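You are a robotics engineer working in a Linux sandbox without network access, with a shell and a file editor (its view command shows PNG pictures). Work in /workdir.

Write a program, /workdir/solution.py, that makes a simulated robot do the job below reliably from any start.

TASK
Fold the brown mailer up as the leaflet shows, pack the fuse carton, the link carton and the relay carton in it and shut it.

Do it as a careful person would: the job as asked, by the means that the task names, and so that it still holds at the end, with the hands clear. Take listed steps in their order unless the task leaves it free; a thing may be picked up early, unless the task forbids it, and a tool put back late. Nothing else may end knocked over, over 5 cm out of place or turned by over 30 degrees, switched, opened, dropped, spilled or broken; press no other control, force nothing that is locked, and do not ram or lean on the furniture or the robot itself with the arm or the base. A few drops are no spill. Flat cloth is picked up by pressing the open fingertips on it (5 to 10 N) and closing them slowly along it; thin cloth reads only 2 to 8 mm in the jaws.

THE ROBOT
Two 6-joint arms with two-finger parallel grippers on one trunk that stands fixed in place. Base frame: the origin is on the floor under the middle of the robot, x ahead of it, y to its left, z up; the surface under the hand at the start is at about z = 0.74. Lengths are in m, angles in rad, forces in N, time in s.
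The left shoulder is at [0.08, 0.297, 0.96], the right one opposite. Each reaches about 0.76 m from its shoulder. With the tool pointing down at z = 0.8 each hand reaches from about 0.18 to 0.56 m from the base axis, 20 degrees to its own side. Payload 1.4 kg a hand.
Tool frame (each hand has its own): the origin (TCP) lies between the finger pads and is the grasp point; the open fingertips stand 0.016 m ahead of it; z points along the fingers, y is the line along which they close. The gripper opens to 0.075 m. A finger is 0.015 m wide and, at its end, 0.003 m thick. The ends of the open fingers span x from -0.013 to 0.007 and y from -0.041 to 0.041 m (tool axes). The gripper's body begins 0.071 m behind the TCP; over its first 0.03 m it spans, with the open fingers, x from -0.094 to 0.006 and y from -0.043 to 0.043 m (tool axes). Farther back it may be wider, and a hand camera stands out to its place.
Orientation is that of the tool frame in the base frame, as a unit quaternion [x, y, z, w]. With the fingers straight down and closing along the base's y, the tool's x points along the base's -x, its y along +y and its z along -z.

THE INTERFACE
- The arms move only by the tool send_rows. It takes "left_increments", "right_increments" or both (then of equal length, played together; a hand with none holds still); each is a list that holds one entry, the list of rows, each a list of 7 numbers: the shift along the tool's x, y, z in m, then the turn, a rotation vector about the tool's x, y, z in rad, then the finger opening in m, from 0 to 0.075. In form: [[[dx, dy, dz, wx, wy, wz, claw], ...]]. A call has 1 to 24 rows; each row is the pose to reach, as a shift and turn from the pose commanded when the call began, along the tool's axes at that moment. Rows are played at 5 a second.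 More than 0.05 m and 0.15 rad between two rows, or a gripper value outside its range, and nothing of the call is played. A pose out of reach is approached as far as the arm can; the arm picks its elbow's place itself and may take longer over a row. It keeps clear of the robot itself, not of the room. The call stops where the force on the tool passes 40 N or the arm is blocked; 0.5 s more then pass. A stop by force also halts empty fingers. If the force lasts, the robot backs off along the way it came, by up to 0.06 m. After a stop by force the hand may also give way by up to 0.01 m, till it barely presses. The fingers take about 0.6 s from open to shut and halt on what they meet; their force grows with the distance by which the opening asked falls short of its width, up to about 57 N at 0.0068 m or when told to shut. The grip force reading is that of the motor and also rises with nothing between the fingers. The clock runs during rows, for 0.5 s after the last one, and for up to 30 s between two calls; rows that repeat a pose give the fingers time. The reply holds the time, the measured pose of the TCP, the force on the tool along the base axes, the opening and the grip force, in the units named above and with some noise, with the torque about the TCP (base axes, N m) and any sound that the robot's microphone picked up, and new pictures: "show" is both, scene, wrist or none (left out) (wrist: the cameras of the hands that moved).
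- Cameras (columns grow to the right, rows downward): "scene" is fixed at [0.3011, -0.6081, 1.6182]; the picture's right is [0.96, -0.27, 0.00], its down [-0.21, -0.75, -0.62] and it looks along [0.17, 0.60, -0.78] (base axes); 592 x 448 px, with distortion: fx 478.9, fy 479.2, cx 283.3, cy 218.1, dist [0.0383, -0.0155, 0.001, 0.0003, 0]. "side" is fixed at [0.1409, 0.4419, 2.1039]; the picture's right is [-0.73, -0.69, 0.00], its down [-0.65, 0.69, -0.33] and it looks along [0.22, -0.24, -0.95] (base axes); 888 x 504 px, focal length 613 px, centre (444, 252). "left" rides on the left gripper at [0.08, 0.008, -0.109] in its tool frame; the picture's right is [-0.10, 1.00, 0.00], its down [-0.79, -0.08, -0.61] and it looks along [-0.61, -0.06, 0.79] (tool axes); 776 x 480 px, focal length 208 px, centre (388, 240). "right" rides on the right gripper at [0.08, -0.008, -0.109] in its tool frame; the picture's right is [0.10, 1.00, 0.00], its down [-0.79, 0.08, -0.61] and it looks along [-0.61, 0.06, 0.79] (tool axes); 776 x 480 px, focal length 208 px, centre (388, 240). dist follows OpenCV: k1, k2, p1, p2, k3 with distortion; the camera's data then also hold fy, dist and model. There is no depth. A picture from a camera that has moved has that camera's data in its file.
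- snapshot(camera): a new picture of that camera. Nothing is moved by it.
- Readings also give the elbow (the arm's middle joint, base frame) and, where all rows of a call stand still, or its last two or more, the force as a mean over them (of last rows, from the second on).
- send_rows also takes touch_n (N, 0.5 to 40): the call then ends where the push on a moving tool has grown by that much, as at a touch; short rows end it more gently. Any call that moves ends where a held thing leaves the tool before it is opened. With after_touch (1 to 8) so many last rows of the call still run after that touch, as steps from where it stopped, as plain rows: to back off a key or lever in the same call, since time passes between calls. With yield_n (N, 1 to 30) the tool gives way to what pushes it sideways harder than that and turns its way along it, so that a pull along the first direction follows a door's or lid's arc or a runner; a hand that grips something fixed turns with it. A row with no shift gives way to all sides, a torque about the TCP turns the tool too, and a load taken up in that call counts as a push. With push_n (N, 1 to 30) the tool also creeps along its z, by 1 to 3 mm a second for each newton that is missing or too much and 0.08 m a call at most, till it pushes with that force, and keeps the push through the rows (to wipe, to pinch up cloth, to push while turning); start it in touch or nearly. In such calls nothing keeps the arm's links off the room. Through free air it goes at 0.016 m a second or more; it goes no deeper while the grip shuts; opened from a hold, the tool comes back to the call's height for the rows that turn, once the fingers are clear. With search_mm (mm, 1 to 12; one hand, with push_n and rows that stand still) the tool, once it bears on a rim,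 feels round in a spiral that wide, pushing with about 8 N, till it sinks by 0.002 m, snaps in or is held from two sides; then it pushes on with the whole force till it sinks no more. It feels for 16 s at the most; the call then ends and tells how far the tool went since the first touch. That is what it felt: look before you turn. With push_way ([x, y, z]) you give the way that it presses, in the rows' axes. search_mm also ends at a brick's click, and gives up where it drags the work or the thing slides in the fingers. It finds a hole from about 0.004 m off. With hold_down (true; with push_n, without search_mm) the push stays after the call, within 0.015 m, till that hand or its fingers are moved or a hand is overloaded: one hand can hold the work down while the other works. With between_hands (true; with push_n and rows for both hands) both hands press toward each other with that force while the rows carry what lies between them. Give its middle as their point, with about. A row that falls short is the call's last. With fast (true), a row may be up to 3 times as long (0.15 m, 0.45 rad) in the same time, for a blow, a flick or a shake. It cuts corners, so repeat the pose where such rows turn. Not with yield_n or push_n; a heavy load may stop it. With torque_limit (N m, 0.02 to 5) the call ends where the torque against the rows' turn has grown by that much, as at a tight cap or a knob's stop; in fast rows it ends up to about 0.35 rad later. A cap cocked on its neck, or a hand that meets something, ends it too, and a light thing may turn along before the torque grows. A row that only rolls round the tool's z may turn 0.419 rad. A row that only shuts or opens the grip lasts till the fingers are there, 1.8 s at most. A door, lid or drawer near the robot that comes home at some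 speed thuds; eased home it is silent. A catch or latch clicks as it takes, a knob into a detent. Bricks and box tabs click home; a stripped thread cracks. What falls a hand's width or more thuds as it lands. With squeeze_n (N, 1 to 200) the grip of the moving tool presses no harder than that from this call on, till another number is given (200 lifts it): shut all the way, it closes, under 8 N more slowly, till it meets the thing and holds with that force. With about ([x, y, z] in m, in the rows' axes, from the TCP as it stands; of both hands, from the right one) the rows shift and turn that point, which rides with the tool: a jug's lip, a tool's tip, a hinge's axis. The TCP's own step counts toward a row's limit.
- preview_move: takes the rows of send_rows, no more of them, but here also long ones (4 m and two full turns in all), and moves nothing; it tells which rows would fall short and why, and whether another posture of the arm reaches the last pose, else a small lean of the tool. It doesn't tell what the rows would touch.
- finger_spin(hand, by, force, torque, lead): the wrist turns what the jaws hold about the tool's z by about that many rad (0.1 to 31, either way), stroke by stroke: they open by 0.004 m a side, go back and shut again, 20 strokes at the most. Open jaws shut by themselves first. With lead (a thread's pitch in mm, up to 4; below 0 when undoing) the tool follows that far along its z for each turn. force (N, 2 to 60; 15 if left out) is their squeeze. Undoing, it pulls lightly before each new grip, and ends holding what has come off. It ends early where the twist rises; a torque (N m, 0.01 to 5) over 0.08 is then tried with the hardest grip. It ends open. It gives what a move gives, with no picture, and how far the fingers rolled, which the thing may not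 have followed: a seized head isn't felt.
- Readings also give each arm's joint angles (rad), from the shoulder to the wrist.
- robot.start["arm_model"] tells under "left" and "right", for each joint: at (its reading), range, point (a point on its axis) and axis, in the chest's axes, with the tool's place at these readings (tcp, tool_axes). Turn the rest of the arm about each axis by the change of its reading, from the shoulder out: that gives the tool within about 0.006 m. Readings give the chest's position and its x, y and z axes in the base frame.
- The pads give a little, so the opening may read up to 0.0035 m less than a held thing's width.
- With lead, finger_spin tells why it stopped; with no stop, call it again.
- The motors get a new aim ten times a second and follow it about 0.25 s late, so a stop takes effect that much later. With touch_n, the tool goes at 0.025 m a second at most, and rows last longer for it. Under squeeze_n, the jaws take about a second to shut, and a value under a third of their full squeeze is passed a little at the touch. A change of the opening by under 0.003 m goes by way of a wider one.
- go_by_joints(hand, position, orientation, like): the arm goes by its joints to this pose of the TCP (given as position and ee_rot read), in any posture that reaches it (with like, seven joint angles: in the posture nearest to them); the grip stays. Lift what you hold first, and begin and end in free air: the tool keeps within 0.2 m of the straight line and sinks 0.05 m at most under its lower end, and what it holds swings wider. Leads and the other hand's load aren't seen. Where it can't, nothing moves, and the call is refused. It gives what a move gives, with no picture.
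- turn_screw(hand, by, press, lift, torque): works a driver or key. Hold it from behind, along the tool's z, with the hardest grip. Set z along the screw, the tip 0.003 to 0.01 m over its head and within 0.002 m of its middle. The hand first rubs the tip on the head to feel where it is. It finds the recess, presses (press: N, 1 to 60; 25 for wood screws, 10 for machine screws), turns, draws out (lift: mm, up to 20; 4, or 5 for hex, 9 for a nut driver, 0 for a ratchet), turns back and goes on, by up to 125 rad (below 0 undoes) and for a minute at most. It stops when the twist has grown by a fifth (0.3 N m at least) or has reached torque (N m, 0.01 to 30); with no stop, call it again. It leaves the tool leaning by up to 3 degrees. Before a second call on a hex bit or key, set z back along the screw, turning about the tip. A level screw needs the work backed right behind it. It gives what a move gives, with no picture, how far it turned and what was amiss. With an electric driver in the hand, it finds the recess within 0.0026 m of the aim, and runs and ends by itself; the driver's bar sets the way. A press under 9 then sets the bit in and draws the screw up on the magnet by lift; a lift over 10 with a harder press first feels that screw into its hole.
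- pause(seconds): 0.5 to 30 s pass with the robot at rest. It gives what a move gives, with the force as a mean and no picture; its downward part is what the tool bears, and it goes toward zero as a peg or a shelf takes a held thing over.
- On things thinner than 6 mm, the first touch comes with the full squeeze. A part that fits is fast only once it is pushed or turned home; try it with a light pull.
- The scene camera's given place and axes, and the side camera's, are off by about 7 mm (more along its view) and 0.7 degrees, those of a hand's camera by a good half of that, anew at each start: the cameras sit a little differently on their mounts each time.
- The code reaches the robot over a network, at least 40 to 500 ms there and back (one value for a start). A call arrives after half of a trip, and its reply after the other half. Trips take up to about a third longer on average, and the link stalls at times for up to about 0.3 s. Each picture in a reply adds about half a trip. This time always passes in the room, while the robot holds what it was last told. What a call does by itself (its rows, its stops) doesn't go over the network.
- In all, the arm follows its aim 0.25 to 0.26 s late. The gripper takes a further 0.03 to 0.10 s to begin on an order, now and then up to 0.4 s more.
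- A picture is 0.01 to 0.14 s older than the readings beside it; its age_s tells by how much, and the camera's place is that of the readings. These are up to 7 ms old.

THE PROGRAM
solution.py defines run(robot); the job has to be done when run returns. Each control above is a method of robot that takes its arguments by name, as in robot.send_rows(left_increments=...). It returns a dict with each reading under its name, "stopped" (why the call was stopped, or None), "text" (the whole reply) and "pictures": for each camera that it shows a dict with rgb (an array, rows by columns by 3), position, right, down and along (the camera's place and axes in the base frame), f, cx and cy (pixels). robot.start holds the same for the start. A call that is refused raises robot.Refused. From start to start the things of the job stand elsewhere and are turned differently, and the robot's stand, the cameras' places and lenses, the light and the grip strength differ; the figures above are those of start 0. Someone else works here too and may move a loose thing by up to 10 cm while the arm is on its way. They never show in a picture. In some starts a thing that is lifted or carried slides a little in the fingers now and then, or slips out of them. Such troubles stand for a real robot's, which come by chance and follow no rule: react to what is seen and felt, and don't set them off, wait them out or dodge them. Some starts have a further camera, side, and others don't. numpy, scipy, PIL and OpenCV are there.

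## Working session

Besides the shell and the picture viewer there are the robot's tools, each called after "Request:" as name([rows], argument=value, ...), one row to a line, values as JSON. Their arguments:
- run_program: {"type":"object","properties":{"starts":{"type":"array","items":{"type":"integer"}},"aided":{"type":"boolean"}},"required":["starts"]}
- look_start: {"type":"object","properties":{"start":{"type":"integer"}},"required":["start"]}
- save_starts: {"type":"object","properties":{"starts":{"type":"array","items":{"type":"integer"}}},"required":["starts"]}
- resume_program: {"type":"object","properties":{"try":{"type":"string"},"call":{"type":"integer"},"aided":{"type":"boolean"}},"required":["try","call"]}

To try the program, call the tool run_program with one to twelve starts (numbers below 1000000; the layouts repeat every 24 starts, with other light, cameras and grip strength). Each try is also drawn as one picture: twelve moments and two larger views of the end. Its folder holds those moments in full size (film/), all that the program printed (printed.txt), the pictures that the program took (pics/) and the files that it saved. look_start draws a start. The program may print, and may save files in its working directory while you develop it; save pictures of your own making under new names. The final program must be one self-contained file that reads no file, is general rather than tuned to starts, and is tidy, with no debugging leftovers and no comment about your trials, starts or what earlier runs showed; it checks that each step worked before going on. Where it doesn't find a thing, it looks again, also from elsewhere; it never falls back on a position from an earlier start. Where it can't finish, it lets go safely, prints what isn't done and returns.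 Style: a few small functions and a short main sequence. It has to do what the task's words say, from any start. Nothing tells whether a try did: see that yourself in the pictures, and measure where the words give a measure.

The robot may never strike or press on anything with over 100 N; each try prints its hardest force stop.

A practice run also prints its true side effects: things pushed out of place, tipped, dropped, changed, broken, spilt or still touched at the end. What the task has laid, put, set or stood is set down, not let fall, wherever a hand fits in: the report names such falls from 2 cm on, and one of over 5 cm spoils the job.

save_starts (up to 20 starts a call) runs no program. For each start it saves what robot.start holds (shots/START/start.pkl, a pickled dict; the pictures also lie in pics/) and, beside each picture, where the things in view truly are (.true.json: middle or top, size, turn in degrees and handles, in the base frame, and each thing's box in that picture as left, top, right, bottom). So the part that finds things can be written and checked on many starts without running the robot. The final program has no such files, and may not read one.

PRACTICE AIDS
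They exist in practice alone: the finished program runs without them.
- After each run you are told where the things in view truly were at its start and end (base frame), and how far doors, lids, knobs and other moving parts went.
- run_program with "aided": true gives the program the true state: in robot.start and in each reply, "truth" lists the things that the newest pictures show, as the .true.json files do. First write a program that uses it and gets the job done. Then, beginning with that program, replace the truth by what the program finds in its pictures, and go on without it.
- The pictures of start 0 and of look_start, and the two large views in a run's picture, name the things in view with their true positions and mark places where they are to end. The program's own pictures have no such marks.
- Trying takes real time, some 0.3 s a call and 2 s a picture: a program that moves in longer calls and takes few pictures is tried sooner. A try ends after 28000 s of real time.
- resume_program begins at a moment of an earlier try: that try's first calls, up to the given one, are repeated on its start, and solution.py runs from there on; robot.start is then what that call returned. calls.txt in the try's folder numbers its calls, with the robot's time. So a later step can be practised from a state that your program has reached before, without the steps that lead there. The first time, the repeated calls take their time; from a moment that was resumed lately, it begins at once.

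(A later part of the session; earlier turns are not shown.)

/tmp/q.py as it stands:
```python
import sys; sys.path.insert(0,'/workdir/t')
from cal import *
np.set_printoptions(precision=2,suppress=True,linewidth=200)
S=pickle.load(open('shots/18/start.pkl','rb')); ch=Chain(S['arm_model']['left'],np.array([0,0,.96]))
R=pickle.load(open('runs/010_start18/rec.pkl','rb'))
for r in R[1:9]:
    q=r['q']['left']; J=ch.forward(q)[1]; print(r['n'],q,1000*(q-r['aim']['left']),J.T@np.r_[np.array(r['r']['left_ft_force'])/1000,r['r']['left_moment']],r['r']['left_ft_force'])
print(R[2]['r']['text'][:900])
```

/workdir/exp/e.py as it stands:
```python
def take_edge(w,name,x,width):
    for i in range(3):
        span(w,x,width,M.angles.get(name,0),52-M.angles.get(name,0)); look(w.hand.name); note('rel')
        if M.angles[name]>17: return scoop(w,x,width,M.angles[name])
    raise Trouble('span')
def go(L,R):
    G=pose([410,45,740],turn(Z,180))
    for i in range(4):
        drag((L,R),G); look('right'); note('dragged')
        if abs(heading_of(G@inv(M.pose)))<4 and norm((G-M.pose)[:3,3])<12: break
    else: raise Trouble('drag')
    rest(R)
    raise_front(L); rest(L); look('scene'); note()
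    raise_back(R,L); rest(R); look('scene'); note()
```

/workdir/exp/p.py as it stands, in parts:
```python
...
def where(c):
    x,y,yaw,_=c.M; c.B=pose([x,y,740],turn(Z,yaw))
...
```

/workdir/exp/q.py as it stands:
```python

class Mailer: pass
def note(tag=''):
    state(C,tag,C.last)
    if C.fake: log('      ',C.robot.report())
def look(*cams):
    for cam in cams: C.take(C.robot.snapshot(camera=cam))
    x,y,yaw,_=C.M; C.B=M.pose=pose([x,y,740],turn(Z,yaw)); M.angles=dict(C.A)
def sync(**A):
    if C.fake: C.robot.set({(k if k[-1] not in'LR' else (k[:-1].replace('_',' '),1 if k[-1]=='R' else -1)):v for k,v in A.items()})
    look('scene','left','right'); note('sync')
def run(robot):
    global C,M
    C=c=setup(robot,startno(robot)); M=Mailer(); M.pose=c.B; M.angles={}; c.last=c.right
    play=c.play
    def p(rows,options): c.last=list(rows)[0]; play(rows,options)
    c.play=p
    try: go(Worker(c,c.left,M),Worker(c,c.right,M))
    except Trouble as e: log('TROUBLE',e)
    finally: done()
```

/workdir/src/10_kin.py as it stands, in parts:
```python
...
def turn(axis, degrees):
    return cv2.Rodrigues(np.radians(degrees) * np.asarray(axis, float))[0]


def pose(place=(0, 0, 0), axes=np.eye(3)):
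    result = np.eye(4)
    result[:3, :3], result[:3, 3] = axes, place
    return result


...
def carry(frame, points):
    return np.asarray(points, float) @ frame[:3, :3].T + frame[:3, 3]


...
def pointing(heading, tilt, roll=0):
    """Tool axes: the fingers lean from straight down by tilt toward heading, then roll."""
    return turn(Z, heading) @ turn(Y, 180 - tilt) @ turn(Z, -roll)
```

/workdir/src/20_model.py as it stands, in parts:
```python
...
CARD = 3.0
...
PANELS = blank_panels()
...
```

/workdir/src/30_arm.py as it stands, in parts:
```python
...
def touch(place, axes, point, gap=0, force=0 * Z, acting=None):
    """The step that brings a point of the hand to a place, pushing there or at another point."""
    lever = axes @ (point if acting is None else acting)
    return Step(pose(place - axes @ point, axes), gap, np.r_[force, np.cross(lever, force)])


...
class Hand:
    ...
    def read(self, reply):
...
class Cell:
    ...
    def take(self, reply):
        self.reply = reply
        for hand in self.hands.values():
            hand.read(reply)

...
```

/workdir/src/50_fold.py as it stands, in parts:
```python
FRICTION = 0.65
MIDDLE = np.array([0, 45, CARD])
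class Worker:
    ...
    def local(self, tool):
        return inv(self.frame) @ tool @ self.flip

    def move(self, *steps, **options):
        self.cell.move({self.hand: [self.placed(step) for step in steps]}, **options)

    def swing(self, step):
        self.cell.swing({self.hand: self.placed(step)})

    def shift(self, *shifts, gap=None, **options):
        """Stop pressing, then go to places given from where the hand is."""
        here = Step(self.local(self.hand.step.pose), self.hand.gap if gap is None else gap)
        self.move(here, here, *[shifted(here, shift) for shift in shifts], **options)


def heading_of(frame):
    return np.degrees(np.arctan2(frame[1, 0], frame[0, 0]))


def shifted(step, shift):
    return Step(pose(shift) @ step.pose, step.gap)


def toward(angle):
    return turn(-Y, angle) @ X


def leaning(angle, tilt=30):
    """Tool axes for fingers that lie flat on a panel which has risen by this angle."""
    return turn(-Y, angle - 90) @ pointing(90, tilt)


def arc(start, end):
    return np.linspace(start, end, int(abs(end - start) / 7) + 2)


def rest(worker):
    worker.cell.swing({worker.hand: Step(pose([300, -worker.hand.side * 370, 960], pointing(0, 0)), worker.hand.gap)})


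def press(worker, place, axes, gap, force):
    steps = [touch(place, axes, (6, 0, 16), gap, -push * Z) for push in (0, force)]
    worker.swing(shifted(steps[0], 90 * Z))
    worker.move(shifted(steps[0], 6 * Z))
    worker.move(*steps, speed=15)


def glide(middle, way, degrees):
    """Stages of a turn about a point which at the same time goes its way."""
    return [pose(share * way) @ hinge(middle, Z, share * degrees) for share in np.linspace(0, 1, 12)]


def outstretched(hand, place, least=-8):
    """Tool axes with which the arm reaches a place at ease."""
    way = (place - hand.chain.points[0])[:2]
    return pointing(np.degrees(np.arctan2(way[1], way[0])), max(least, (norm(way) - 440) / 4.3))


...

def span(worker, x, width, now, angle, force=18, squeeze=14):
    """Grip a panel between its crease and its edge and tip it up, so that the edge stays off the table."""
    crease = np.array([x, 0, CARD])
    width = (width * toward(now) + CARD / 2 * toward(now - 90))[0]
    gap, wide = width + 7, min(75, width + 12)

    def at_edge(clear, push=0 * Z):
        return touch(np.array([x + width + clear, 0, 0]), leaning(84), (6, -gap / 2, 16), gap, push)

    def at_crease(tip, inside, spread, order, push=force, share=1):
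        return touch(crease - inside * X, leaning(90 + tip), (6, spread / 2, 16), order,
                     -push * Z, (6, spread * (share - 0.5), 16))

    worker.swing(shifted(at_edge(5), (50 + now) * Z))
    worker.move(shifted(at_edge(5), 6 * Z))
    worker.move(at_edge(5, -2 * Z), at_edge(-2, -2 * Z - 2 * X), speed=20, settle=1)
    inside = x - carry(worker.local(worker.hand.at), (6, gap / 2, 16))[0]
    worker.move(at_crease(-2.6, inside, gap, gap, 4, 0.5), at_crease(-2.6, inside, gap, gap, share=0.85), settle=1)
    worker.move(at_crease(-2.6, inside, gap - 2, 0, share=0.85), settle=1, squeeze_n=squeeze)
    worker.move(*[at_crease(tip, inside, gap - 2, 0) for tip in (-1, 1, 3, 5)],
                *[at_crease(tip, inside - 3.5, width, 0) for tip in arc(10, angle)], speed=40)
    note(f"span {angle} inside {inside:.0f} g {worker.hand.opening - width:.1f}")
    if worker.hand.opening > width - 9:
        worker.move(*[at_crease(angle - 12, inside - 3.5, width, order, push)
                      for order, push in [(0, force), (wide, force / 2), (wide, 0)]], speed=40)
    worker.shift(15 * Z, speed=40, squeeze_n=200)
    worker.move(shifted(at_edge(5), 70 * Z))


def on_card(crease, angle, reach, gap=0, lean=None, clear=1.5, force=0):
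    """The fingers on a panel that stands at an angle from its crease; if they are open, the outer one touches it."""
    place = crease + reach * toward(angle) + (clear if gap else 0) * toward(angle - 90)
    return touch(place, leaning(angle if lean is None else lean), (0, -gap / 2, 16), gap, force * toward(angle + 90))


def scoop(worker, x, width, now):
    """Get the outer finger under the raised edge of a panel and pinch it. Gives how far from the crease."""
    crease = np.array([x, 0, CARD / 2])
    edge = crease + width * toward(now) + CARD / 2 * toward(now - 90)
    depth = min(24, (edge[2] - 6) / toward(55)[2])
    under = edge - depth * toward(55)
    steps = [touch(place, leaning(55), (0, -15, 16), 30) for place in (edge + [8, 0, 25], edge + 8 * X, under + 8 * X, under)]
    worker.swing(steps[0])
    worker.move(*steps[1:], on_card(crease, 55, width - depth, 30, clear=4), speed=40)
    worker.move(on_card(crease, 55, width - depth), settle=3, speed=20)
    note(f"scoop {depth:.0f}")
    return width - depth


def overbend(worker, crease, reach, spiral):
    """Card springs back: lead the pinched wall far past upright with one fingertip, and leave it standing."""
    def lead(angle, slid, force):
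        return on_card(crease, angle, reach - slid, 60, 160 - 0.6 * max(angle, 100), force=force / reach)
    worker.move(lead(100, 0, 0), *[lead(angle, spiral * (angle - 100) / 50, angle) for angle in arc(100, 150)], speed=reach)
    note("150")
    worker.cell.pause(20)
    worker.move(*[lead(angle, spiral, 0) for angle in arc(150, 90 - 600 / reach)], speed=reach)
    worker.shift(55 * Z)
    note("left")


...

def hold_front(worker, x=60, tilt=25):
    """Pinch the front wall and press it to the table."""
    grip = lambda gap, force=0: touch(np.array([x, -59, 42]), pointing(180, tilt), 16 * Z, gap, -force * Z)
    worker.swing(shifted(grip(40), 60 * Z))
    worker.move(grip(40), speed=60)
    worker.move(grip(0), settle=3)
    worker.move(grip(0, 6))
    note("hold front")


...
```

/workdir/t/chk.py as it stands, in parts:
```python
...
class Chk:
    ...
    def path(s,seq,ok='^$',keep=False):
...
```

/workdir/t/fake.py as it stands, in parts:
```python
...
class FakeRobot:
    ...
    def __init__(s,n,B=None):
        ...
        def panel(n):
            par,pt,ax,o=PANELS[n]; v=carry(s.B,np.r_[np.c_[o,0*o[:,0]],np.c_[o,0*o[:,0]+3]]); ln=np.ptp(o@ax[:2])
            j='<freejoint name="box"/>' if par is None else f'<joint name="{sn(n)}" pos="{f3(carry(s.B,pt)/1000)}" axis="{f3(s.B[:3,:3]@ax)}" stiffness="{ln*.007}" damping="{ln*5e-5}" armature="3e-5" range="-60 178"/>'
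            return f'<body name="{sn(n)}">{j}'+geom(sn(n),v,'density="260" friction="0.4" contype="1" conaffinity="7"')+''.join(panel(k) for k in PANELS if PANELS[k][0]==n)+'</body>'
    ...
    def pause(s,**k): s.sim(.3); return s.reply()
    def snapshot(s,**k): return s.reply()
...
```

Request:
run_program(starts=[18], aided=true)

```text
start 18: the program ran to its end; ended at 224 s after 80 calls; force stops 0; side effects: none; picture: runs/041_start18/film.png
truly, at the start (base frame, m): brown mailer middle [0.409, -0.043, 0.741], turned -93.0 degrees; fuse carton middle [0.433, 0.261, 0.754], turned -68.0 degrees; brown mailer inside top [0.413, -0.043, 0.743], turned -93.0 degrees; link carton middle [0.328, -0.363, 0.752], turned -79.0 degrees; relay carton middle [0.325, 0.262, 0.755], turned -172.0 degrees; brown mailer right front ear middle [0.313, -0.165, 0.741], turned to -0.0 degrees (shut 90.0, open 0.0); brown mailer front wall middle [0.319, -0.038, 0.741], turned to 0.0 degrees (shut 90.0, open 0.0); brown mailer right outer wall middle [0.402, -0.178, 0.741], turned to -0.0 degrees (shut 90.0, open 0.0); brown mailer right wall top middle [0.4, -0.213, 0.741], turned to 0.0 degrees (shut 90.0, open 0.0); brown mailer right inner wall middle [0.398, -0.247, 0.741], turned to 0.0 degrees (shut 90.0, open 0.0); brown mailer right back ear middle [0.491, -0.174, 0.741], turned to 0.0 degrees (shut 90.0, open 0.0); brown mailer back wall middle [0.499, -0.048, 0.741], turned to -0.0 degrees (shut 90.0, open 0.0); brown mailer left front ear middle [0.326, 0.087, 0.741], turned to -0.0 degrees (shut 90.0, open 0.0); brown mailer left outer wall middle [0.416, 0.092, 0.741], turned to -0.0 degrees (shut 90.0, open 0.0); brown mailer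 left wall top middle [0.418, 0.126, 0.741], turned to 0.0 degrees (shut 90.0, open 0.0); brown mailer left back ear middle [0.504, 0.078, 0.741], turned to 0.0 degrees (shut 90.0, open 0.0)
truly, at the end (base frame, m): brown mailer middle [0.352, -0.05, 0.742], turned -61.0 degrees; fuse carton middle [0.438, 0.268, 0.754], turned -60.0 degrees; brown mailer inside top [0.356, -0.048, 0.743], turned -61.0 degrees; link carton middle [0.328, -0.363, 0.752], turned -79.0 degrees; relay carton middle [0.325, 0.262, 0.755], turned -172.0 degrees; brown mailer left back ear middle [0.368, 0.104, 0.742], turned to 0.1 degrees (shut 90.0, open 0.0); brown mailer right back ear middle [0.492, -0.116, 0.742], turned to 0.0 degrees (shut 90.0, open 0.0); brown mailer right lid wing middle [0.566, -0.062, 0.742], turned to -0.3 degrees (shut 90.0, open 0.0); brown mailer left lid wing middle [0.452, 0.139, 0.742], turned to -0.3 degrees (shut 90.0, open 0.0); brown mailer left outer wall middle [0.286, 0.067, 0.742], turned to 0.0 degrees (shut 90.0, open 0.0); brown mailer back wall middle [0.431, -0.006, 0.742], turned to -0.0 degrees (shut 90.0, open 0.0); brown mailer lid middle [0.508, 0.038, 0.742], turned to 0.5 degrees (shut 90.0, open 0.0); brown mailer left wall top middle [0.269, 0.098, 0.742], turned to 0.3 degrees (shut 90.0, open 0.0); brown mailer right outer wall middle [0.418, -0.168, 0.742], turned to -0.0 degrees (shut 90.0, open 0.0); brown mailer left inner wall middle [0.252, 0.128, 0.742], turned to 0.1 degrees (shut 90.0, open 0.0); brown mailer right wall top middle [0.435, -0.198, 0.742], turned to 0.3 degrees (shut 90.0, open 0.0)
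truly, parts that move: brown mailer right front ear turns from 90 (shut) to 0 (open) degrees: -0 at the start, -0 to -0 on the way, 0 at the end; brown mailer front wall turns from 90 (shut) to 0 (open) degrees: 0 at the start, 0 to 0 on the way, 0 at the end; brown mailer right outer wall turns from 90 (shut) to 0 (open) degrees: -0 at the start, -0.1 to -0 on the way, -0 at the end; brown mailer right wall top turns from 90 (shut) to 0 (open) degrees: 0 at the start, 0 to 1.1 on the way, 0.3 at the end; brown mailer right inner wall turns from 90 (shut) to 0 (open) degrees: 0 at the start, 0 to 0 on the way, -0 at the end; brown mailer right back ear turns from 90 (shut) to 0 (open) degrees: 0 at the start, 0 to 0.2 on the way, 0 at the end; brown mailer back wall turns from 90 (shut) to 0 (open) degrees: -0 at the start, -0 to -0 on the way, -0 at the end; brown mailer left front ear turns from 90 (shut) to 0 (open) degrees: -0 at the start, -0 to -0 on the way, 0 at the end
```

```bash
cd /workdir && cat $(ls -d runs/* | tail -1)/log.txt | cut -c1-200
```

```text
(8, 25, 0) turn 0 -1.0 way [-68.9  15.4] [-52.   11.2]
(8, 25, 0) turn -36 -28.0 way [-16.9   4.1] [-17.7   8.3]
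(8, 25, 0) turn 67 60.0 way [ 0.8 -4.2] [  3.6 -12. ]
(4, 25, 0) turn -68 -54.0 way [-2.7  7.9] [-15.3  23.1]
(4, 25, 0) turn 61 44.0 way [ 12.6 -15.3] [ -6.6 -28.4]
(8, 12, 0) turn -58 -51.0 way [19.2 13.1] [13.9 21.6]
(8, 12, 0) turn 68 57.0 way [ 5.3 -8.5] [ -1.6 -19.2]
(4, 25, 1) turn -64 -56.0 way [ 6.9 10.7] [ 5.1 11.9]
(4, 25, 1) turn 67 62.0 way [ 1.8 -1.2] [ 5.8 -1.7]
(7, 25, 1) turn -70 -60.0 way [-4.   0.5] [-10.  -2.]
(7, 25, 1) turn 65 59.0 way [6.  2.5] [12.4  4.3]
```

```bash
cd /workdir; python3 - <<'E'
s=open('src/50_fold.py').read()
a=s.index("def outstretched("); b=s.index("def span(")
s=s[:a]+'''def upright(hand, place):
    """The steepest tool axes with which the arm reaches a place on the table."""
    way = (place - hand.chain.points[0])[:2]
    return pointing(np.degrees(np.arctan2(way[1], way[0])), max(-8, (norm(way) - 440) / 4.3))


def drag(cell, mailer, goal):
    """Slide the flat blank toward a pose under the fingertips of both hands. It is turned only once it is near."""
    middle, askew, degrees = carry(mailer.pose, MIDDLE), 0, 0
    way = carry(goal, MIDDLE) - middle
    if norm(way) < 70:
        askew = (heading_of(mailer.pose) + 45) % 90 - 45
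        degrees = np.clip(1.15 * heading_of(goal @ inv(mailer.pose)), -62 - askew, 62 - askew)
    stages, paths = glide(middle, 1.15 * way, degrees), {}
    for hand in cell.hands.values():
        places = np.array([carry(stage, middle - 135 * hand.side * turn(Z, askew) @ Y) for stage in stages])
        pushes = [8 * (FRICTION * step / (norm(step) + 0.05) - Z) for step in np.diff(places, axis=0, append=places[-1:])]
        paths[hand] = [touch(place, upright(hand, place), (3, 0, 16), 0, push) for place, push in zip(places, pushes)]
    cell.swing({hand: shifted(path[0], 70 * Z) for hand, path in paths.items()})
    cell.move({hand: [shifted(path[0], 6 * Z)] for hand, path in paths.items()})
    cell.move({hand: [shifted(path[0], 0 * Z), *path] for hand, path in paths.items()}, speed=25)
    cell.move({hand: [shifted(path[-1], height * Z) for height in (0, 70)] for hand, path in paths.items()})
    mailer.pose = stages[-2] @ mailer.pose


'''+s[b:]
open('src/50_fold.py','w').write(s)
E
sed -i 's/drag((L,R),G)/drag(C,M,G)/; s/410,45,740/400,40,740/; s/range(4)/range(6)/' exp/e.py; ./b.sh exp/dev.py exp/q.py exp/e.py && time python3 t/fake.py 18 400 40 180; cat /tmp/fake/log.txt
```

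```text
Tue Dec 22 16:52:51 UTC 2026
dry run ok
5 dragged l err[-0.2  0.1 -0.2] F[0 0 0] g-4.0 (400, 40, -180, 0) 
       Lf/front:5N Rf/lid:5N Lf/table:3 Rf/table:3
12 span 52.0 inside 1 g -3.9 l err[1.5 1.6 1.2] F[ 2  0 21] g58.8 (400, 41, 180, 0) front=54.0
       Lf/front:22N Lf/floor:24N Lf/table:14N
16 rel l err[ 0.2 -0.1 -0.2] F[-1  1  0] g69.7  front=24.2
       Lf/front:21N Lf/floor:3N Lf/table:3
19 scoop 24 l err[0.7 1.6 0.9] F[0 0 0] g3.1 (401, 39, -180, 1) front=53.8
       Lf/front:62N Lf/table:2
21 150 l err[ 4.8  2.5 -2. ] F[0 1 0] g60.0 (400, -6, -179, 0) front=60.1
       Lf/front:63N LF/front:1
24 left l err[-0.1  0.1 -0.1] F[0 0 0] g60.0  
       Lf/front:0N LF/front:1
26  l err[-0.1 -0.1 -0.1] F[0 1 0] g60.0  
       
32 span 52.0 inside 2 g -4.0 r err[ 1.  -1.3  1.3] F[ 4 -2 24] g53.1 (400, -7, -179, 0) tuck=54.4
       Rf/tuck:22N Rf/lid:27N Rf/table:14N
36 rel r err[-0.2 -0.  -0.1] F[ 0 -1  0] g64.1  tuck=24.9
       Rf/tuck:21N Rf/lid:3N Rf/table:3
39 scoop 22 r err[ 0.9 -2.1  1. ] F[0 0 1] g3.1 (399, -4, -179, 0) tuck=53.7
       Rf/tuck:61N Rf/table:1
42 held l err[-0.   0.   0.7] F[ 0  0 14] g-3.9 (400, -6, -179, 0) 
       Lf/floor:14N Rf/tuck:61N Lf/table:3
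44 78 r err[-0.2  5.2 -0.9] F[0 2 0] g3.1  back=73.7 lid=3.0 tuck=2.5
       Lf/floor:15N Rf/tuck:61N Lf/table:3
47 103 r err[-0.7  4.2  1.4] F[0 2 1] g3.1 (399, 62, -179, 0) back=75.9 lid=4.3 tuck=23.9
       Lf/floor:13N Rf/tuck:75N Lf/table:3
48 150 r err[-1.  -5.   3.8] F[ 0 -2  2] g59.9 (399, 63, -179, 0) back=68.1 lid=83.8 tuck=76.9
       Rf/tuck:8N Rf/lid:1
51 left r err[-0.1 -0.2  0.1] F[ 1  1 -1] g60.0  back=60.5 lid=49.4 tuck=70.3
       Rf/tuck:2N Rf/lid:1
53  r err[ 0.1  0.1 -0. ] F[-1 -1  0] g60.0  
       
real	0m13.559s
user	0m13.589s
sys	0m0.080s
```

```bash
cd /workdir && python3 - <<'E'
s=open('src/50_fold.py').read()
a=s.index("def on_card("); b=s.index("def scoop(")
s=s[:a]+'''def on_card(crease, angle, reach, gap=0, lean=None, clear=1.5, force=0 * Z):
    """The fingers on a panel that stands at an angle from its crease; if they are open, the outer one touches it."""
    place = crease + reach * toward(angle) + (clear if gap else 0) * toward(angle - 90)
    return touch(place, leaning(angle if lean is None else lean), (0, -gap / 2, 16), gap, force)


'''+s[b:]
a=s.index("def overbend("); b=s.index("def hold_front(")
s=s[:a]+'''def overbend(worker, crease, start, end):
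    """Card springs back: let the pinched wall go, lead it far past upright with a fingertip, and leave it standing."""
    worker.move(*[on_card(crease, *stage, force=stage[0] / stage[1] * toward(stage[0] + 90))
                  for stage in np.linspace(start, end, 6)], speed=start[1] / 2)
    note("150")
    worker.cell.pause(20)
    _, reach, gap, lean = end
    worker.move(*[on_card(crease, angle, reach, gap, min(lean, angle)) for angle in arc(150, 90 - 700 / reach)], speed=reach)
    worker.shift(85 * Z)
    note("left")


def raise_front(worker):
    crease = np.array([59, 0, CARD / 2])
    reach = take_edge(worker, "front", 59, 62.7)
    worker.move(*[on_card(crease, angle, reach, force=-2 * Z) for angle in arc(55, 130)])
    note("130")
    overbend(worker, crease, (130, reach, 8, 130), (151, reach - 5, 26, 125))


def raise_back(worker, helper):
    crease = np.array([59, 0, CARD / 2])
    reach = take_edge(worker, "tuck", 236.2, 57.1)
    lift = lambda angle, force=0: on_card(crease + 177.2 * toward(angle), max(angle, 35), reach, force=-force * toward(angle))
    press(helper, np.array([15, 0, CARD]), leaning(85, 16), 0, 12)
    note("held")
    worker.move(*[lift(angle) for angle in arc(3, 78)], lift(78, 4))
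    note("78")
    helper.shift(90 * Z)
    rest(helper)
    worker.move(*[lift(angle, 4) for angle in arc(78, 100)])
    note("100")
    overbend(worker, crease, (100, 172 + reach, 12, 100), (150, 160, 75, 75))


'''+s[b:]
open('src/50_fold.py','w').write(s)
E
./b.sh exp/dev.py exp/q.py exp/e.py && time python3 t/fake.py 18 400 40 180; tail -n +7 /tmp/fake/log.txt
```

```text
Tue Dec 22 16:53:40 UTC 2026
dry run ok
19 scoop 24 l err[0.7 1.6 0.9] F[0 0 0] g3.1 (401, 39, -180, 1) front=53.8
       Lf/front:62N Lf/table:2
20 130 l err[-0.1  0.5  0.5] F[0 0 4] g3.1 (401, 40, -180, 0) front=129.4 front earR=-1.9 front earL=-1.9
       Lf/front:67N
21 150 l err[-1.2 -6.6 10.6] F[ 3 -1 12] g26.5  
       Lf/front:41N Lf/floor:6
24 left l err[-0.1  0.  -0. ] F[0 0 0] g26.0 (401, 39, -180, 0) front=74.9 front earR=-0.0 front earL=-0.0
       Lf/front:10N Lf/floor:6
26  l err[-0.2  0.1 -0.1] F[0 1 0] g26.0  
       
32 span 52.0 inside 2 g -4.0 r err[ 1.2 -1.5  1.2] F[ 4 -1 23] g53.1  tuck=54.3
       Rf/tuck:22N Rf/lid:26N Rf/table:18N
36 rel r err[ 0.2  0.  -0.2] F[-1 -1  0] g64.1  tuck=24.8
       Rf/tuck:20N Rf/lid:5N Rf/table:3
39 scoop 22 r err[ 0.9 -1.9  1. ] F[0 0 0] g3.1 (402, 41, -180, 0) tuck=53.5
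       Rf/tuck:60N Rf/table:2
42 held l err[ 0.  -0.   0.5] F[ 0  0 13] g-3.9 (403, 40, -180, 0) 
       Lf/floor:13N Rf/tuck:61N Lf/table:3
44 78 r err[ 0.3  6.2 -1.8] F[0 3 4] g3.1 (403, 39, 180, 0) back=73.2 lid=3.3 tuck=3.0
       Lf/floor:15N Rf/tuck:61N Lf/table:3
47 100 r err[ 2.7  5.2 -3.7] F[1 3 0] g3.1 (400, 110, -179, 0) back=72.2 tuck=24.8
       Lf/floor:12N Rf/tuck:84N Lf/table:3
48 150 r err[ -2.7 -14.8  13.1] F[ 0 -3  6] g75.2 (401, 112, -179, 0) back=129.0 lid=8.8 tuck=-44.3 back earR=-1.6 back earL=-1.6
       Rf/tuck:27N Rf/lid:17N RF/tuck:5N Rbody/tuck:8N
51 left r err[-0.1 -0.1  0.1] F[0 0 0] g75.0  back=70.7 lid=-0.4 tuck=-13.9 back earR=-0.0 back earL=-0.0
       RF/tuck:5N Rbody/tuck:4N Rf/lid:1N Rf/tuck:0
53  r err[ 0.   0.1 -0.1] F[-1 -1  0] g75.0  
       
real	0m15.711s
user	0m15.820s
sys	0m0.068s
```

```bash
cd /workdir && python3 - <<'E'
s=open('src/50_fold.py').read()
a=s.index("def overbend("); b=s.index("def hold_front(")
s=s[:a]+'''def insist(worker, step, tip, way):
    """The arm is soft: push harder along a way until the fingertip has got there, and stay while the crease sets."""
    lever = step.pose[:3, :3] @ tip
    for _ in range(4):
        lag = (carry(step.pose, tip) - carry(worker.local(worker.hand.at), tip)) @ way
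        note(f"  lag {lag:.1f}")
        step = step._replace(push=step.push + np.clip(0.45 * lag, -3, 3) * np.r_[way, np.cross(lever, way)])
        worker.move(step)
    worker.cell.pause(20)
    note("set")


def overbend(worker, crease, start, end):
    """Card springs back: let the pinched wall go, lead it far past upright with a fingertip, and leave it standing."""
    steps = [on_card(crease, *stage, force=stage[0] / stage[1] * toward(stage[0] + 90)) for stage in np.linspace(start, end, 6)]
    top, reach, gap, lean = end
    worker.move(*steps, speed=reach / 2)
    insist(worker, steps[-1], (0, -gap / 2, 16), toward(top + 90))
    worker.move(*[on_card(crease, angle, reach, gap, min(lean, angle)) for angle in arc(top, 90 - 700 / reach)], speed=reach)
    worker.shift(70 * Z)
    note("left")


def raise_front(worker):
    crease = np.array([59, 0, CARD / 2])
    reach = take_edge(worker, "front", 59, 62.7)
    worker.move(*[on_card(crease, angle, reach, force=-2 * Z) for angle in arc(55, 130)])
    note("130")
    overbend(worker, crease, (130, reach, 8, 130), (150, reach, 26, 125))


def raise_back(worker, helper):
    crease = np.array([59, 0, CARD / 2])
    reach = take_edge(worker, "tuck", 236.2, 57.1)
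    press(helper, np.array([22, 80, CARD]), leaning(77, 16), 0, 12)
    note("held")
    for part in (arc(3, 20), arc(20, 70), arc(70, 115)):
        worker.move(*[on_card(crease + 177.2 * toward(angle), np.clip(angle, 35, 104), reach) for angle in part])
        note("lift")
    helper.shift(75 * toward(80), [140, 0, 80])
    rest(helper)
    note("free")
    overbend(worker, crease, (114, 176 + reach, 10, 104), (150, 186, 70, 75))


'''+s[b:]
open('src/50_fold.py','w').write(s)
E
./b.sh exp/dev.py exp/q.py exp/e.py && time python3 t/fake.py 18 400 40 180; tail -n +9 /tmp/fake/log.txt
```

```text
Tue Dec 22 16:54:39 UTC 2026
dry run ok
20 130 l err[-0.1  0.5  0.5] F[0 0 4] g3.1 (401, 40, -180, 0) front=129.4 front earR=-1.9 front earL=-1.9
       Lf/front:67N
21   lag 12.7 l err[-0.4 -9.2  9. ] F[ 2 -3 10] g26.5  
       Lf/front:41N Lf/floor:8
22   lag 12.1 l err[-0.4 -8.8  8.5] F[ 2 -5 12] g26.7  front=130.4
       Lf/front:11N Lf/floor:7
23   lag 11.6 l err[-0.4 -8.7  8.1] F[ 1 -6 14] g26.8  front earR=-3.0 front earL=-3.0
       Lf/front:14N Lf/floor:7
24   lag 11.1 l err[-0.5 -8.5  7.6] F[ 1 -8 16] g27.0  front=131.5
       Lf/front:16N Lf/floor:6
26 set l err[-0.5 -8.4  6.9] F[ 1 -9 18] g27.1  
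       Lf/front:19N Lf/floor:6 Lf/table:9
28 left l err[-0.1  0.1 -0. ] F[0 0 0] g26.0 (401, 23, -179, 0) front=76.2 front earR=-0.0 front earL=-0.0
       Lf/front:18N Lf/floor:6
30  l err[-0.2  0.1 -0.1] F[0 1 0] g26.0  
       
36 span 52.0 inside 2 g -4.0 r err[ 1.1 -1.2  1.2] F[ 4 -1 23] g53.1 (401, 22, -179, 0) tuck=54.4
       Rf/tuck:22N Rf/lid:26N Rf/table:16N
40 rel r err[ 0.1  0.  -0.1] F[-1 -1  0] g64.1  tuck=24.9
       Rf/tuck:20N Rf/lid:2N Rf/table:3
43 scoop 22 r err[ 0.9 -2.   1. ] F[0 0 0] g3.1 (400, 24, -179, 0) tuck=53.8
       Rf/tuck:60N Rf/table:2
46 held l err[ 0.  -0.   0.7] F[ 0  0 13] g-3.8 (400, 23, -179, 0) 
       Lf/floor:15N Rf/tuck:61N Lf/table:3
47 lift r err[-0.2 -0.  -1.2] F[-2 -2 -2] g3.1  back=18.2 lid=1.7 tuck=15.4
       Lf/floor:15N Rf/tuck:67N Lf/table:3
48 lift r err[-0.2  4.8 -1.7] F[0 2 0] g3.1  back=66.0 lid=2.8 tuck=2.5
       Lf/floor:14N Rf/tuck:61N Lf/table:3
49 lift r err[ 0.4 28.  13.3] F[ 4 17 11] g3.1 (398, 28, 178, 1) back=100.1 lid=3.8 tuck=4.2
       Lf/floor:26N Rbody/Lfore:-0 Rf/tuck:71N Lf/table:3 RF/Ll4:5 LF/front:8 RF/Lfore:8
51 free l err[-0.1  0.2 -0. ] F[-1  0  0] g-4.0 (398, 160, -179, 0) back=66.1 lid=2.1 tuck=36.8
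       Lf/floor:20N Rbody/Lfore:-0 Rbody/Ll4:-0 Rf/tuck:66N RF/Ll4:2 Rm5/Lfore:3 Lf/table:3 Rl4/Lfore:4 LF/front:8 RF/Lfore:8
52   lag 1.4 r err[ -2.9 -19.8  16.7] F[ 0 -4  8] g70.2 (398, 161, -179, 0) back=122.2 lid=4.1 tuck=-62.1
       Rbody/tuck:35N Rf/lid:10N Rf/tuck:32N RF/tuck:0
53   lag 0.8 r err[ -2.8 -20.2  16.4] F[ 0 -3  7] g70.2  
       Rbody/tuck:5N Rf/tuck:3N Rf/lid:1 RF/tuck:3
54   lag 0.4 r err[ -2.7 -20.5  16.1] F[ 0 -3  7] g70.2  
       Rbody/tuck:5N Rf/tuck:3N Rf/lid:1 RF/tuck:2
55   lag 0.2 r err[ -2.6 -20.6  16. ] F[ 0 -3  7] g70.2  
       Rbody/tuck:8N Rf/tuck:3N Rf/lid:1 RF/tuck:2
57 set r err[ -2.6 -20.7  15.8] F[ 0 -3  7] g70.2  
       Rbody/tuck:7N Rf/tuck:3N Rf/lid:1 RF/tuck:2
59 left r err[-0.1 -0.1  0.2] F[1 0 0] g70.0  back=65.8 lid=-0.5 tuck=-34.2
       Rbody/tuck:7N RF/tuck:0N Rf/tuck:3N Rf/lid:0
61  r err[-0.   0.1 -0.1] F[-1 -1  0] g70.0  
       
real	0m17.968s
user	0m17.905s
sys	0m0.064s
```

```bash
cd /workdir && grep -h -i 'ear' runs/034_start18/log.txt | cut -c1-200 | tail -3; python3 - <<'E'
s=open('src/50_fold.py').read()
a=s.index("    press(helper, np.array([22, 80"); b=s.index("def hold_front(")
s=s[:a]+'''
    def lift(angle, force=0):
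        return on_card(crease + 177.2 * toward(angle), np.clip(angle, 35, 104), reach, force=-force * toward(angle))

    press(helper, np.array([22, -10, CARD]), leaning(77, 16), 0, 12)
    note("held")
    for part in (arc(3, 20), arc(20, 55)):
        worker.move(*[lift(angle) for angle in part])
        note("lift")
    worker.move(*[lift(angle) for angle in arc(55, 82)], lift(82, 9))
    note("82")
    helper.shift(75 * toward(80), [140, 0, 80])
    rest(helper)
    note("free")
    worker.move(*[lift(angle, 9) for angle in arc(82, 108)], lift(118, 2))
    note("118")
    overbend(worker, crease, (116, 176 + reach, 10, 104), (150, 186, 70, 75))


'''+s[b:]
open('src/50_fold.py','w').write(s)
s=open('t/fake.py').read()
s=s.replace("par,pt,ax,o=PANELS[n]; v=","par,pt,ax,o=PANELS[n]; o=np.where(np.abs(o)==62,o*66/62,o); v=")
open('t/fake.py','w').write(s)
E
./b.sh exp/dev.py exp/q.py exp/e.py && time python3 t/fake.py 18 400 40 180; tail -n +9 /tmp/fake/log.txt | grep -v -A0 '^ *Lf/front:[0-9]*N Lf/floor:[0-9]$' | grep -v '^--'
```

```text
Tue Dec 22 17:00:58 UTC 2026
dry run ok
20 130 l err[0.  0.  0.4] F[0 0 3] g3.1 (401, 41, -180, 0) front=129.7
       Lf/front:67N
21   lag 6.5 l err[-0.1 -4.1  5. ] F[ 1 -2  7] g26.3 (401, 40, -180, 0) front=140.6
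       Lf/front:38N Lf/floor:4 Lf/table:7
22   lag 1.1 l err[-0.2 -0.7  0.8] F[ 0 -3  6] g26.4  front=149.8
       Lf/front:7N Lf/floor:0 Lf/table:3
23   lag 0.7 l err[-0.2 -0.4  0.6] F[ 0 -4  7] g26.4  
       Lf/front:7N Lf/floor:1N Lf/table:3
24   lag 0.7 l err[-0.2 -0.4  0.5] F[ 0 -4  7] g26.4  
       Lf/front:7N Lf/floor:1N Lf/table:3
26 set l err[-0.2 -0.3  0.5] F[ 0 -4  7] g26.3  
       Lf/front:7N Lf/floor:1N Lf/table:3
28 left l err[-0.1  0.1 -0. ] F[0 0 0] g26.0 (401, 39, -180, 0) front=87.2
       Lf/front:7N Lf/floor:0N Lf/table:4
30  l err[-0.2  0.1 -0.1] F[0 1 0] g26.0  
       
36 span 52.0 inside 2 g -4.0 r err[ 1.2 -1.3  1.2] F[ 4 -1 23] g53.1 (401, 38, -180, 0) tuck=54.3
       Rf/tuck:22N Rf/lid:26N Rf/table:13N
40 rel r err[ 0.2  0.  -0.2] F[-1 -1  0] g64.1  tuck=24.9
       Rf/tuck:20N Rf/lid:2N Rf/table:3
43 scoop 22 r err[ 0.8 -1.9  1. ] F[0 0 0] g3.1 (401, 40, 180, 0) tuck=53.8
       Rf/tuck:60N Rf/table:2
46 held l err[-0.1  0.1  0.7] F[ 0  0 14] g-3.8 (402, 39, -180, 0) 
       Lf/floor:15N LF/front:0N Rf/tuck:61N Lf/table:3 Lf/front:9
47 lift r err[ 0.4 -0.  -1.4] F[-1 -1 -2] g3.1 (402, 39, 180, 0) back=18.1 lid=1.7 tuck=15.4
       Lf/floor:15N LF/front:0N Rf/tuck:60N Lf/table:3
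48 lift r err[ 0.3  3.6 -2.7] F[1 2 0] g3.1  back=51.5 tuck=2.2
       Lf/floor:15N LF/front:0N Rf/tuck:61N Lf/table:3
49 82 r err[ 0.2  8.  -1.5] F[0 3 9] g3.1  back=76.0 lid=4.2 tuck=4.0
       Lf/floor:14N LF/front:0N Rf/tuck:61N Lf/table:3
51 free l err[-0.2  0.2 -0.2] F[0 1 0] g-4.0  
       Lf/floor:12N LF/front:0N Rf/tuck:61N Lf/table:3 Lf/front:8
TROUBLE the right hand cannot reach [393.  60. 951.] [ 0.5 -0.2 -0.8]
real	0m15.756s
user	0m15.641s
sys	0m0.123s
```

```bash
cd /workdir && python3 - <<'E'
s=open('src/50_fold.py').read()
s=s.replace("def leaning(angle, tilt=30)","def leaning(angle, tilt=35)").replace("leaning(84)","leaning(84, 28)").replace("leaning(90 + tip)","leaning(90 + tip, 28)")
s=s.replace("np.clip(angle, 35, 104)","np.clip(angle, 38, 97)").replace("10, 104)","10, 97)").replace("(150, reach, 26, 125)","(150, reach, 26, 108)")
s=s.replace("reach, force=-force * toward(angle))","reach, force=2 * toward(angle + 90) - force * toward(angle))")
s=s.replace("lift(118, 2)","lift(113, 3)").replace("(116, 176","(113, 176")
open('src/50_fold.py','w').write(s)
E
sed -i 's/400,40,740/390,30,740/; s/52-M.angles/50-M.angles/' exp/e.py; ./b.sh exp/dev.py exp/q.py exp/e.py && time python3 t/fake.py 18 390 30 180; tail -n +35 /tmp/fake/log.txt
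```

```text
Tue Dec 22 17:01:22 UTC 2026
dry run ok
48 lift r err[-0.1 -0.6  0.1] F[-1  0 -2] g3.1 (393, 28, 180, 0) back=53.3 tuck=-0.8
       Lf/floor:16N LF/front:0N Rf/tuck:65N Lf/table:3
49 82 r err[-0.1 -0.5 -0. ] F[0 3 9] g3.1  back=79.1 lid=4.1
       Lf/floor:14N LF/front:0N Rf/tuck:64N Lf/table:3
51 free l err[-0.2  0.2 -0.1] F[0 1 0] g-4.0 (393, 28, -180, 0) front=88.5
       Lf/floor:12N LF/front:0N Rf/tuck:61N Lf/table:3 Lf/front:7
52 118 r err[ 0.5  0.1 -0.5] F[0 1 3] g3.1 (393, 29, -180, 0) back=109.5 tuck=-16.6
       Rf/tuck:61N
53   lag 0.5 r err[-1.5 -3.3  3.1] F[-1 -1  2] g69.9  back=145.4 lid=7.1 tuck=11.0
       Rf/tuck:32N Rf/lid:7
54   lag 0.2 r err[-1.5 -3.4  2.8] F[0 0 1] g70.0  
       Rf/tuck:1N Rf/lid:7
55   lag 0.1 r err[-1.4 -3.4  2.7] F[0 0 1] g70.0  
       Rf/tuck:1N Rf/lid:7
56   lag 0.0 r err[-1.4 -3.3  2.6] F[0 0 1] g70.0  
       Rf/tuck:1N Rf/lid:7
58 set r err[-1.3 -3.3  2.5] F[0 0 1] g70.0  
       Rf/tuck:1N Rf/lid:7
60 left r err[-0.2 -0.1  0.1] F[0 0 0] g70.0  back=83.1 lid=-0.1 tuck=6.9
       Rf/tuck:2N Rf/lid:4
62  r err[-0.1  0.1 -0. ] F[-1 -1  0] g70.0  
       
real	0m17.129s
user	0m17.250s
sys	0m0.048s
```

```bash
cd /workdir && sed -i 's/(150, 186, 70, 75)/(155, 186, 70, 72)/' src/50_fold.py; python3 - <<'E'
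s=open('/workdir/exp/q.py').read()
s=s.replace("def note(tag=''):\n","def note(tag=''):\n    if not C.fake and not tag.startswith(' '): C.take(C.robot.snapshot(camera='scene'))\n")
open('/workdir/exp/q.py','w').write(s)
E
./b.sh exp/dev.py exp/q.py exp/e.py && python3 t/fake.py 18 398 38 177; grep TROUBLE /tmp/fake/log.txt
```

```text
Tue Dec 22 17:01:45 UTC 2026
dry run ok
```

Request:
run_program(starts=[18], aided=true)

```text
start 18: the program ran to its end; ended at 31 s after 15 calls; force stops 0; side effects: none; picture: runs/042_start18/film.png
truly, at the start (base frame, m): brown mailer middle [0.409, -0.043, 0.741], turned -93.0 degrees; fuse carton middle [0.433, 0.261, 0.754], turned -68.0 degrees; brown mailer inside top [0.413, -0.043, 0.743], turned -93.0 degrees; link carton middle [0.328, -0.363, 0.752], turned -79.0 degrees; relay carton middle [0.325, 0.262, 0.755], turned -172.0 degrees; brown mailer right front ear middle [0.313, -0.165, 0.741], turned to -0.0 degrees (shut 90.0, open 0.0); brown mailer front wall middle [0.319, -0.038, 0.741], turned to 0.0 degrees (shut 90.0, open 0.0); brown mailer right outer wall middle [0.402, -0.178, 0.741], turned to -0.0 degrees (shut 90.0, open 0.0); brown mailer right wall top middle [0.4, -0.213, 0.741], turned to 0.0 degrees (shut 90.0, open 0.0); brown mailer right inner wall middle [0.398, -0.247, 0.741], turned to 0.0 degrees (shut 90.0, open 0.0); brown mailer right back ear middle [0.491, -0.174, 0.741], turned to 0.0 degrees (shut 90.0, open 0.0); brown mailer back wall middle [0.499, -0.048, 0.741], turned to -0.0 degrees (shut 90.0, open 0.0); brown mailer left front ear middle [0.326, 0.087, 0.741], turned to -0.0 degrees (shut 90.0, open 0.0); brown mailer left outer wall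 middle [0.416, 0.092, 0.741], turned to -0.0 degrees (shut 90.0, open 0.0); brown mailer left wall top middle [0.418, 0.126, 0.741], turned to 0.0 degrees (shut 90.0, open 0.0); brown mailer left back ear middle [0.504, 0.078, 0.741], turned to 0.0 degrees (shut 90.0, open 0.0)
truly, at the end (base frame, m): brown mailer middle [0.354, 0.027, 0.742], turned -140.0 degrees; fuse carton middle [0.446, 0.274, 0.754], turned -46.0 degrees; brown mailer inside top [0.357, 0.024, 0.743], turned -140.0 degrees; link carton middle [0.328, -0.363, 0.752], turned -79.0 degrees; relay carton middle [0.325, 0.262, 0.755], turned -172.0 degrees; brown mailer left back ear middle [0.508, 0.039, 0.742], turned to 0.1 degrees (shut 90.0, open 0.0); brown mailer right back ear middle [0.314, -0.122, 0.742], turned to 0.1 degrees (shut 90.0, open 0.0); brown mailer left outer wall middle [0.458, 0.113, 0.742], turned to -0.0 degrees (shut 90.0, open 0.0); brown mailer right outer wall middle [0.25, -0.059, 0.742], turned to 0.0 degrees (shut 90.0, open 0.0); brown mailer left wall top middle [0.485, 0.135, 0.742], turned to 0.5 degrees (shut 90.0, open 0.0); brown mailer back wall middle [0.412, -0.043, 0.742], turned to 0.0 degrees (shut 90.0, open 0.0); brown mailer right wall top middle [0.223, -0.081, 0.742], turned to 0.7 degrees (shut 90.0, open 0.0); brown mailer left inner wall middle [0.512, 0.157, 0.742], turned to 0.3 degrees (shut 90.0, open 0.0); brown mailer left lid wing middle [0.558, -0.038, 0.742], turned to 0.0 degrees (shut 90.0, open 0.0); brown mailer right inner wall middle [0.197, -0.103, 0.742], turned to -0.0 degrees (shut 90.0, open 0.0); brown mailer right lid wing middle [0.38, -0.185, 0.742], turned to 0.0 degrees (shut 90.0, open 0.0)
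truly, parts that move: brown mailer right front ear turns from 90 (shut) to 0 (open) degrees: -0 at the start, -0 to 0.1 on the way, 0.1 at the end; brown mailer front wall turns from 90 (shut) to 0 (open) degrees: 0 at the start, 0 to 0 on the way, 0 at the end; brown mailer right outer wall turns from 90 (shut) to 0 (open) degrees: -0 at the start, -0 to -0 on the way, 0 at the end; brown mailer right wall top turns from 90 (shut) to 0 (open) degrees: 0 at the start, 0 to 1.1 on the way, 0.7 at the end; brown mailer right inner wall turns from 90 (shut) to 0 (open) degrees: 0 at the start, 0 to 0 on the way, -0 at the end; brown mailer right back ear turns from 90 (shut) to 0 (open) degrees: 0 at the start, 0 to 0.1 on the way, 0.1 at the end; brown mailer back wall turns from 90 (shut) to 0 (open) degrees: -0 at the start, -0 to -0 on the way, 0 at the end; brown mailer left front ear turns from 90 (shut) to 0 (open) degrees: -0 at the start, -0 to -0 on the way, 0 at the end
```

```bash
cd /workdir && cat $(ls -d runs/* | tail -1)/log.txt | cut -c1-200
```

```text
7 dragged l err[-1.5  0.1 -1.7] F[ 1  3 -1] g0.1 (355, -18, -94.0, 0) rimR=1.0
14 dragged l err[-1.2 -2.1 -2.4] F[0 2 0] g0.1 (354, 27, -140.0, 0) 
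  # 15 {'left hand out of reach, approached as far as the arm can': 'row 2 (row 2: the arm would meet the other arm; short by 0.019 m and 0.052 rad)', 'right hand out of reach, approached as far as th
TROUBLE a move was stopped: stopped in row 3 (right hand): the arm was blocked; the commanded pose is now the measured one
```

```bash
cd /workdir && python3 - <<'E'
s=open('src/50_fold.py').read()
s=s.replace("    return pointing(np.degrees(np.arctan2(way[1], way[0])), max(-8, (norm(way) - 440) / 4.3))","    heading = np.degrees(np.arctan2(way[1], way[0]))\n    return pointing(heading, max(-8, (norm(way) - 440) / 4.3), -heading)")
open('src/50_fold.py','w').write(s)
E
./b.sh exp/dev.py exp/q.py exp/e.py && python3 t/fake.py 18; head -20 /tmp/fake/log.txt
```

```text
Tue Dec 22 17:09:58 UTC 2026
dry run ok
6 dragged l err[ 0.   0.2 -0.2] F[0 0 0] g-4.0 (363, -23, -94, 0) 
       Rf/outerR:18N Lf/outerL:19N Rf/table:3 Lf/table:3 Rf/back_earR:3
12 dragged l err[-0.1  0.2  0. ] F[0 0 0] g-4.0 (357, 8, -127, 0) 
       Lf/back_earL:19N Rf/outerR:34N Lf/outerL:13N Lf/table:3 Rf/table:3 Rf/floor:6 Rf/back_earR:9
18 dragged l err[-0.1  0.2  0. ] F[0 0 0] g-4.0 (361, 18, -139, 0) 
       Lf/outerL:18N Rf/outerR:20N Lf/back_earL:3 Lf/table:3 Rf/table:3
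24 dragged l err[-0.1  0.2 -0.1] F[0 0 0] g-4.0 (369, 29, -156, 0) 
       Lf/front:21N Rf/lid:29N Lf/table:3 Rf/table:3 Lf/floor:5 Rm5/Lm5:8
30 dragged l err[-0.1  0.1 -0.1] F[0 0 0] g-4.0 (372, 31, -165, 0) 
       Lf/front:16N Rf/lid:22N Lf/table:3 Rf/table:3
35 dragged l err[-0.1  0.1 -0.1] F[0 0 0] g-4.0 (375, 31, -168, 0) 
       Lf/front:14N Rf/lid:17N Lf/table:3 Rf/table:3
TROUBLE drag
```

Request:
run_program(starts=[18], aided=true)

```text
start 18: the program ran to its end; ended at 82 s after 42 calls; force stops 0; side effects: none; picture: runs/043_start18/film.png
truly, at the start (base frame, m): brown mailer middle [0.409, -0.043, 0.741], turned -93.0 degrees; fuse carton middle [0.433, 0.261, 0.754], turned -68.0 degrees; brown mailer inside top [0.413, -0.043, 0.743], turned -93.0 degrees; link carton middle [0.328, -0.363, 0.752], turned -79.0 degrees; relay carton middle [0.325, 0.262, 0.755], turned -172.0 degrees; brown mailer right front ear middle [0.313, -0.165, 0.741], turned to -0.0 degrees (shut 90.0, open 0.0); brown mailer front wall middle [0.319, -0.038, 0.741], turned to 0.0 degrees (shut 90.0, open 0.0); brown mailer right outer wall middle [0.402, -0.178, 0.741], turned to -0.0 degrees (shut 90.0, open 0.0); brown mailer right wall top middle [0.4, -0.213, 0.741], turned to 0.0 degrees (shut 90.0, open 0.0); brown mailer right inner wall middle [0.398, -0.247, 0.741], turned to 0.0 degrees (shut 90.0, open 0.0); brown mailer right back ear middle [0.491, -0.174, 0.741], turned to 0.0 degrees (shut 90.0, open 0.0); brown mailer back wall middle [0.499, -0.048, 0.741], turned to -0.0 degrees (shut 90.0, open 0.0); brown mailer left front ear middle [0.326, 0.087, 0.741], turned to -0.0 degrees (shut 90.0, open 0.0); brown mailer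 left outer wall middle [0.416, 0.092, 0.741], turned to -0.0 degrees (shut 90.0, open 0.0); brown mailer left wall top middle [0.418, 0.126, 0.741], turned to 0.0 degrees (shut 90.0, open 0.0); brown mailer left back ear middle [0.504, 0.078, 0.741], turned to 0.0 degrees (shut 90.0, open 0.0)
truly, at the end (base frame, m): brown mailer middle [0.356, 0.032, 0.742], turned -165.0 degrees; fuse carton middle [0.448, 0.274, 0.754], turned -43.0 degrees; brown mailer inside top [0.357, 0.028, 0.743], turned -165.0 degrees; link carton middle [0.328, -0.363, 0.752], turned -79.0 degrees; relay carton middle [0.325, 0.262, 0.755], turned -172.0 degrees; brown mailer lid middle [0.401, -0.142, 0.742], turned to -0.0 degrees (shut 90.0, open 0.0); brown mailer left front ear middle [0.455, 0.15, 0.742], turned to 0.1 degrees (shut 90.0, open 0.0); brown mailer front wall middle [0.333, 0.119, 0.742], turned to 0.0 degrees (shut 90.0, open 0.0); brown mailer tuck flap middle [0.422, -0.224, 0.742], turned to 0.3 degrees (shut 90.0, open 0.0); brown mailer back wall middle [0.378, -0.056, 0.742], turned to -0.0 degrees (shut 90.0, open 0.0); brown mailer left outer wall middle [0.486, 0.066, 0.742], turned to -0.0 degrees (shut 90.0, open 0.0); brown mailer right lid wing middle [0.289, -0.172, 0.742], turned to 0.2 degrees (shut 90.0, open 0.0); brown mailer left wall top middle [0.52, 0.075, 0.742], turned to 0.3 degrees (shut 90.0, open 0.0); brown mailer left lid wing middle [0.513, -0.113, 0.742], turned to 0.2 degrees (shut 90.0, open 0.0); brown mailer right back ear middle [0.256, -0.086, 0.742], turned to 0.1 degrees (shut 90.0, open 0.0); brown mailer left inner wall middle [0.553, 0.083, 0.742], turned to 0.2 degrees (shut 90.0, open 0.0)
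truly, parts that move: brown mailer right front ear turns from 90 (shut) to 0 (open) degrees: -0 at the start, -0 to 0.1 on the way, 0.1 at the end; brown mailer front wall turns from 90 (shut) to 0 (open) degrees: 0 at the start, 0 to 0.2 on the way, 0 at the end; brown mailer right outer wall turns from 90 (shut) to 0 (open) degrees: -0 at the start, -0.1 to -0 on the way, 0 at the end; brown mailer right wall top turns from 90 (shut) to 0 (open) degrees: 0 at the start, 0 to 1 on the way, 0.7 at the end; brown mailer right inner wall turns from 90 (shut) to 0 (open) degrees: 0 at the start, 0 to 0 on the way, -0 at the end; brown mailer right back ear turns from 90 (shut) to 0 (open) degrees: 0 at the start, 0 to 0.1 on the way, 0.1 at the end; brown mailer back wall turns from 90 (shut) to 0 (open) degrees: -0 at the start, -0 to -0 on the way, -0 at the end; brown mailer left front ear turns from 90 (shut) to 0 (open) degrees: -0 at the start, -0 to 0.1 on the way, 0.1 at the end
```

```bash
cd /workdir && cat $(ls -d runs/* | tail -1)/log.txt | cut -c1-200
```

```text
7 dragged l err[-0.2 -0.6 -1.4] F[ 0  1 -1] g0.1 (353, -17, -94.0, 0) rimR=1.0
14 dragged l err[-0.5 -2.  -2.9] F[ 0  0 -1] g0.1 (356, 29, -141.0, 0) 
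21 dragged l err[ 0.5  0.9 -1.8] F[ 2 -2 -1] g0.1 (351, 32, -161.0, 0) 
28 dragged l err[ 1.9 -0.2 -1.2] F[-5  5 -1] g0.1 (353, 32, -162.0, 0) 
35 dragged l err[ 1.4 -1.  -1.3] F[ 0 -1 -1] g0.1 (355, 32, -164.0, 0) 
42 dragged l err[ 2.1  0.6 -1.4] F[-3  1  0] g0.1 (356, 32, -165.0, 0) 
TROUBLE drag
```

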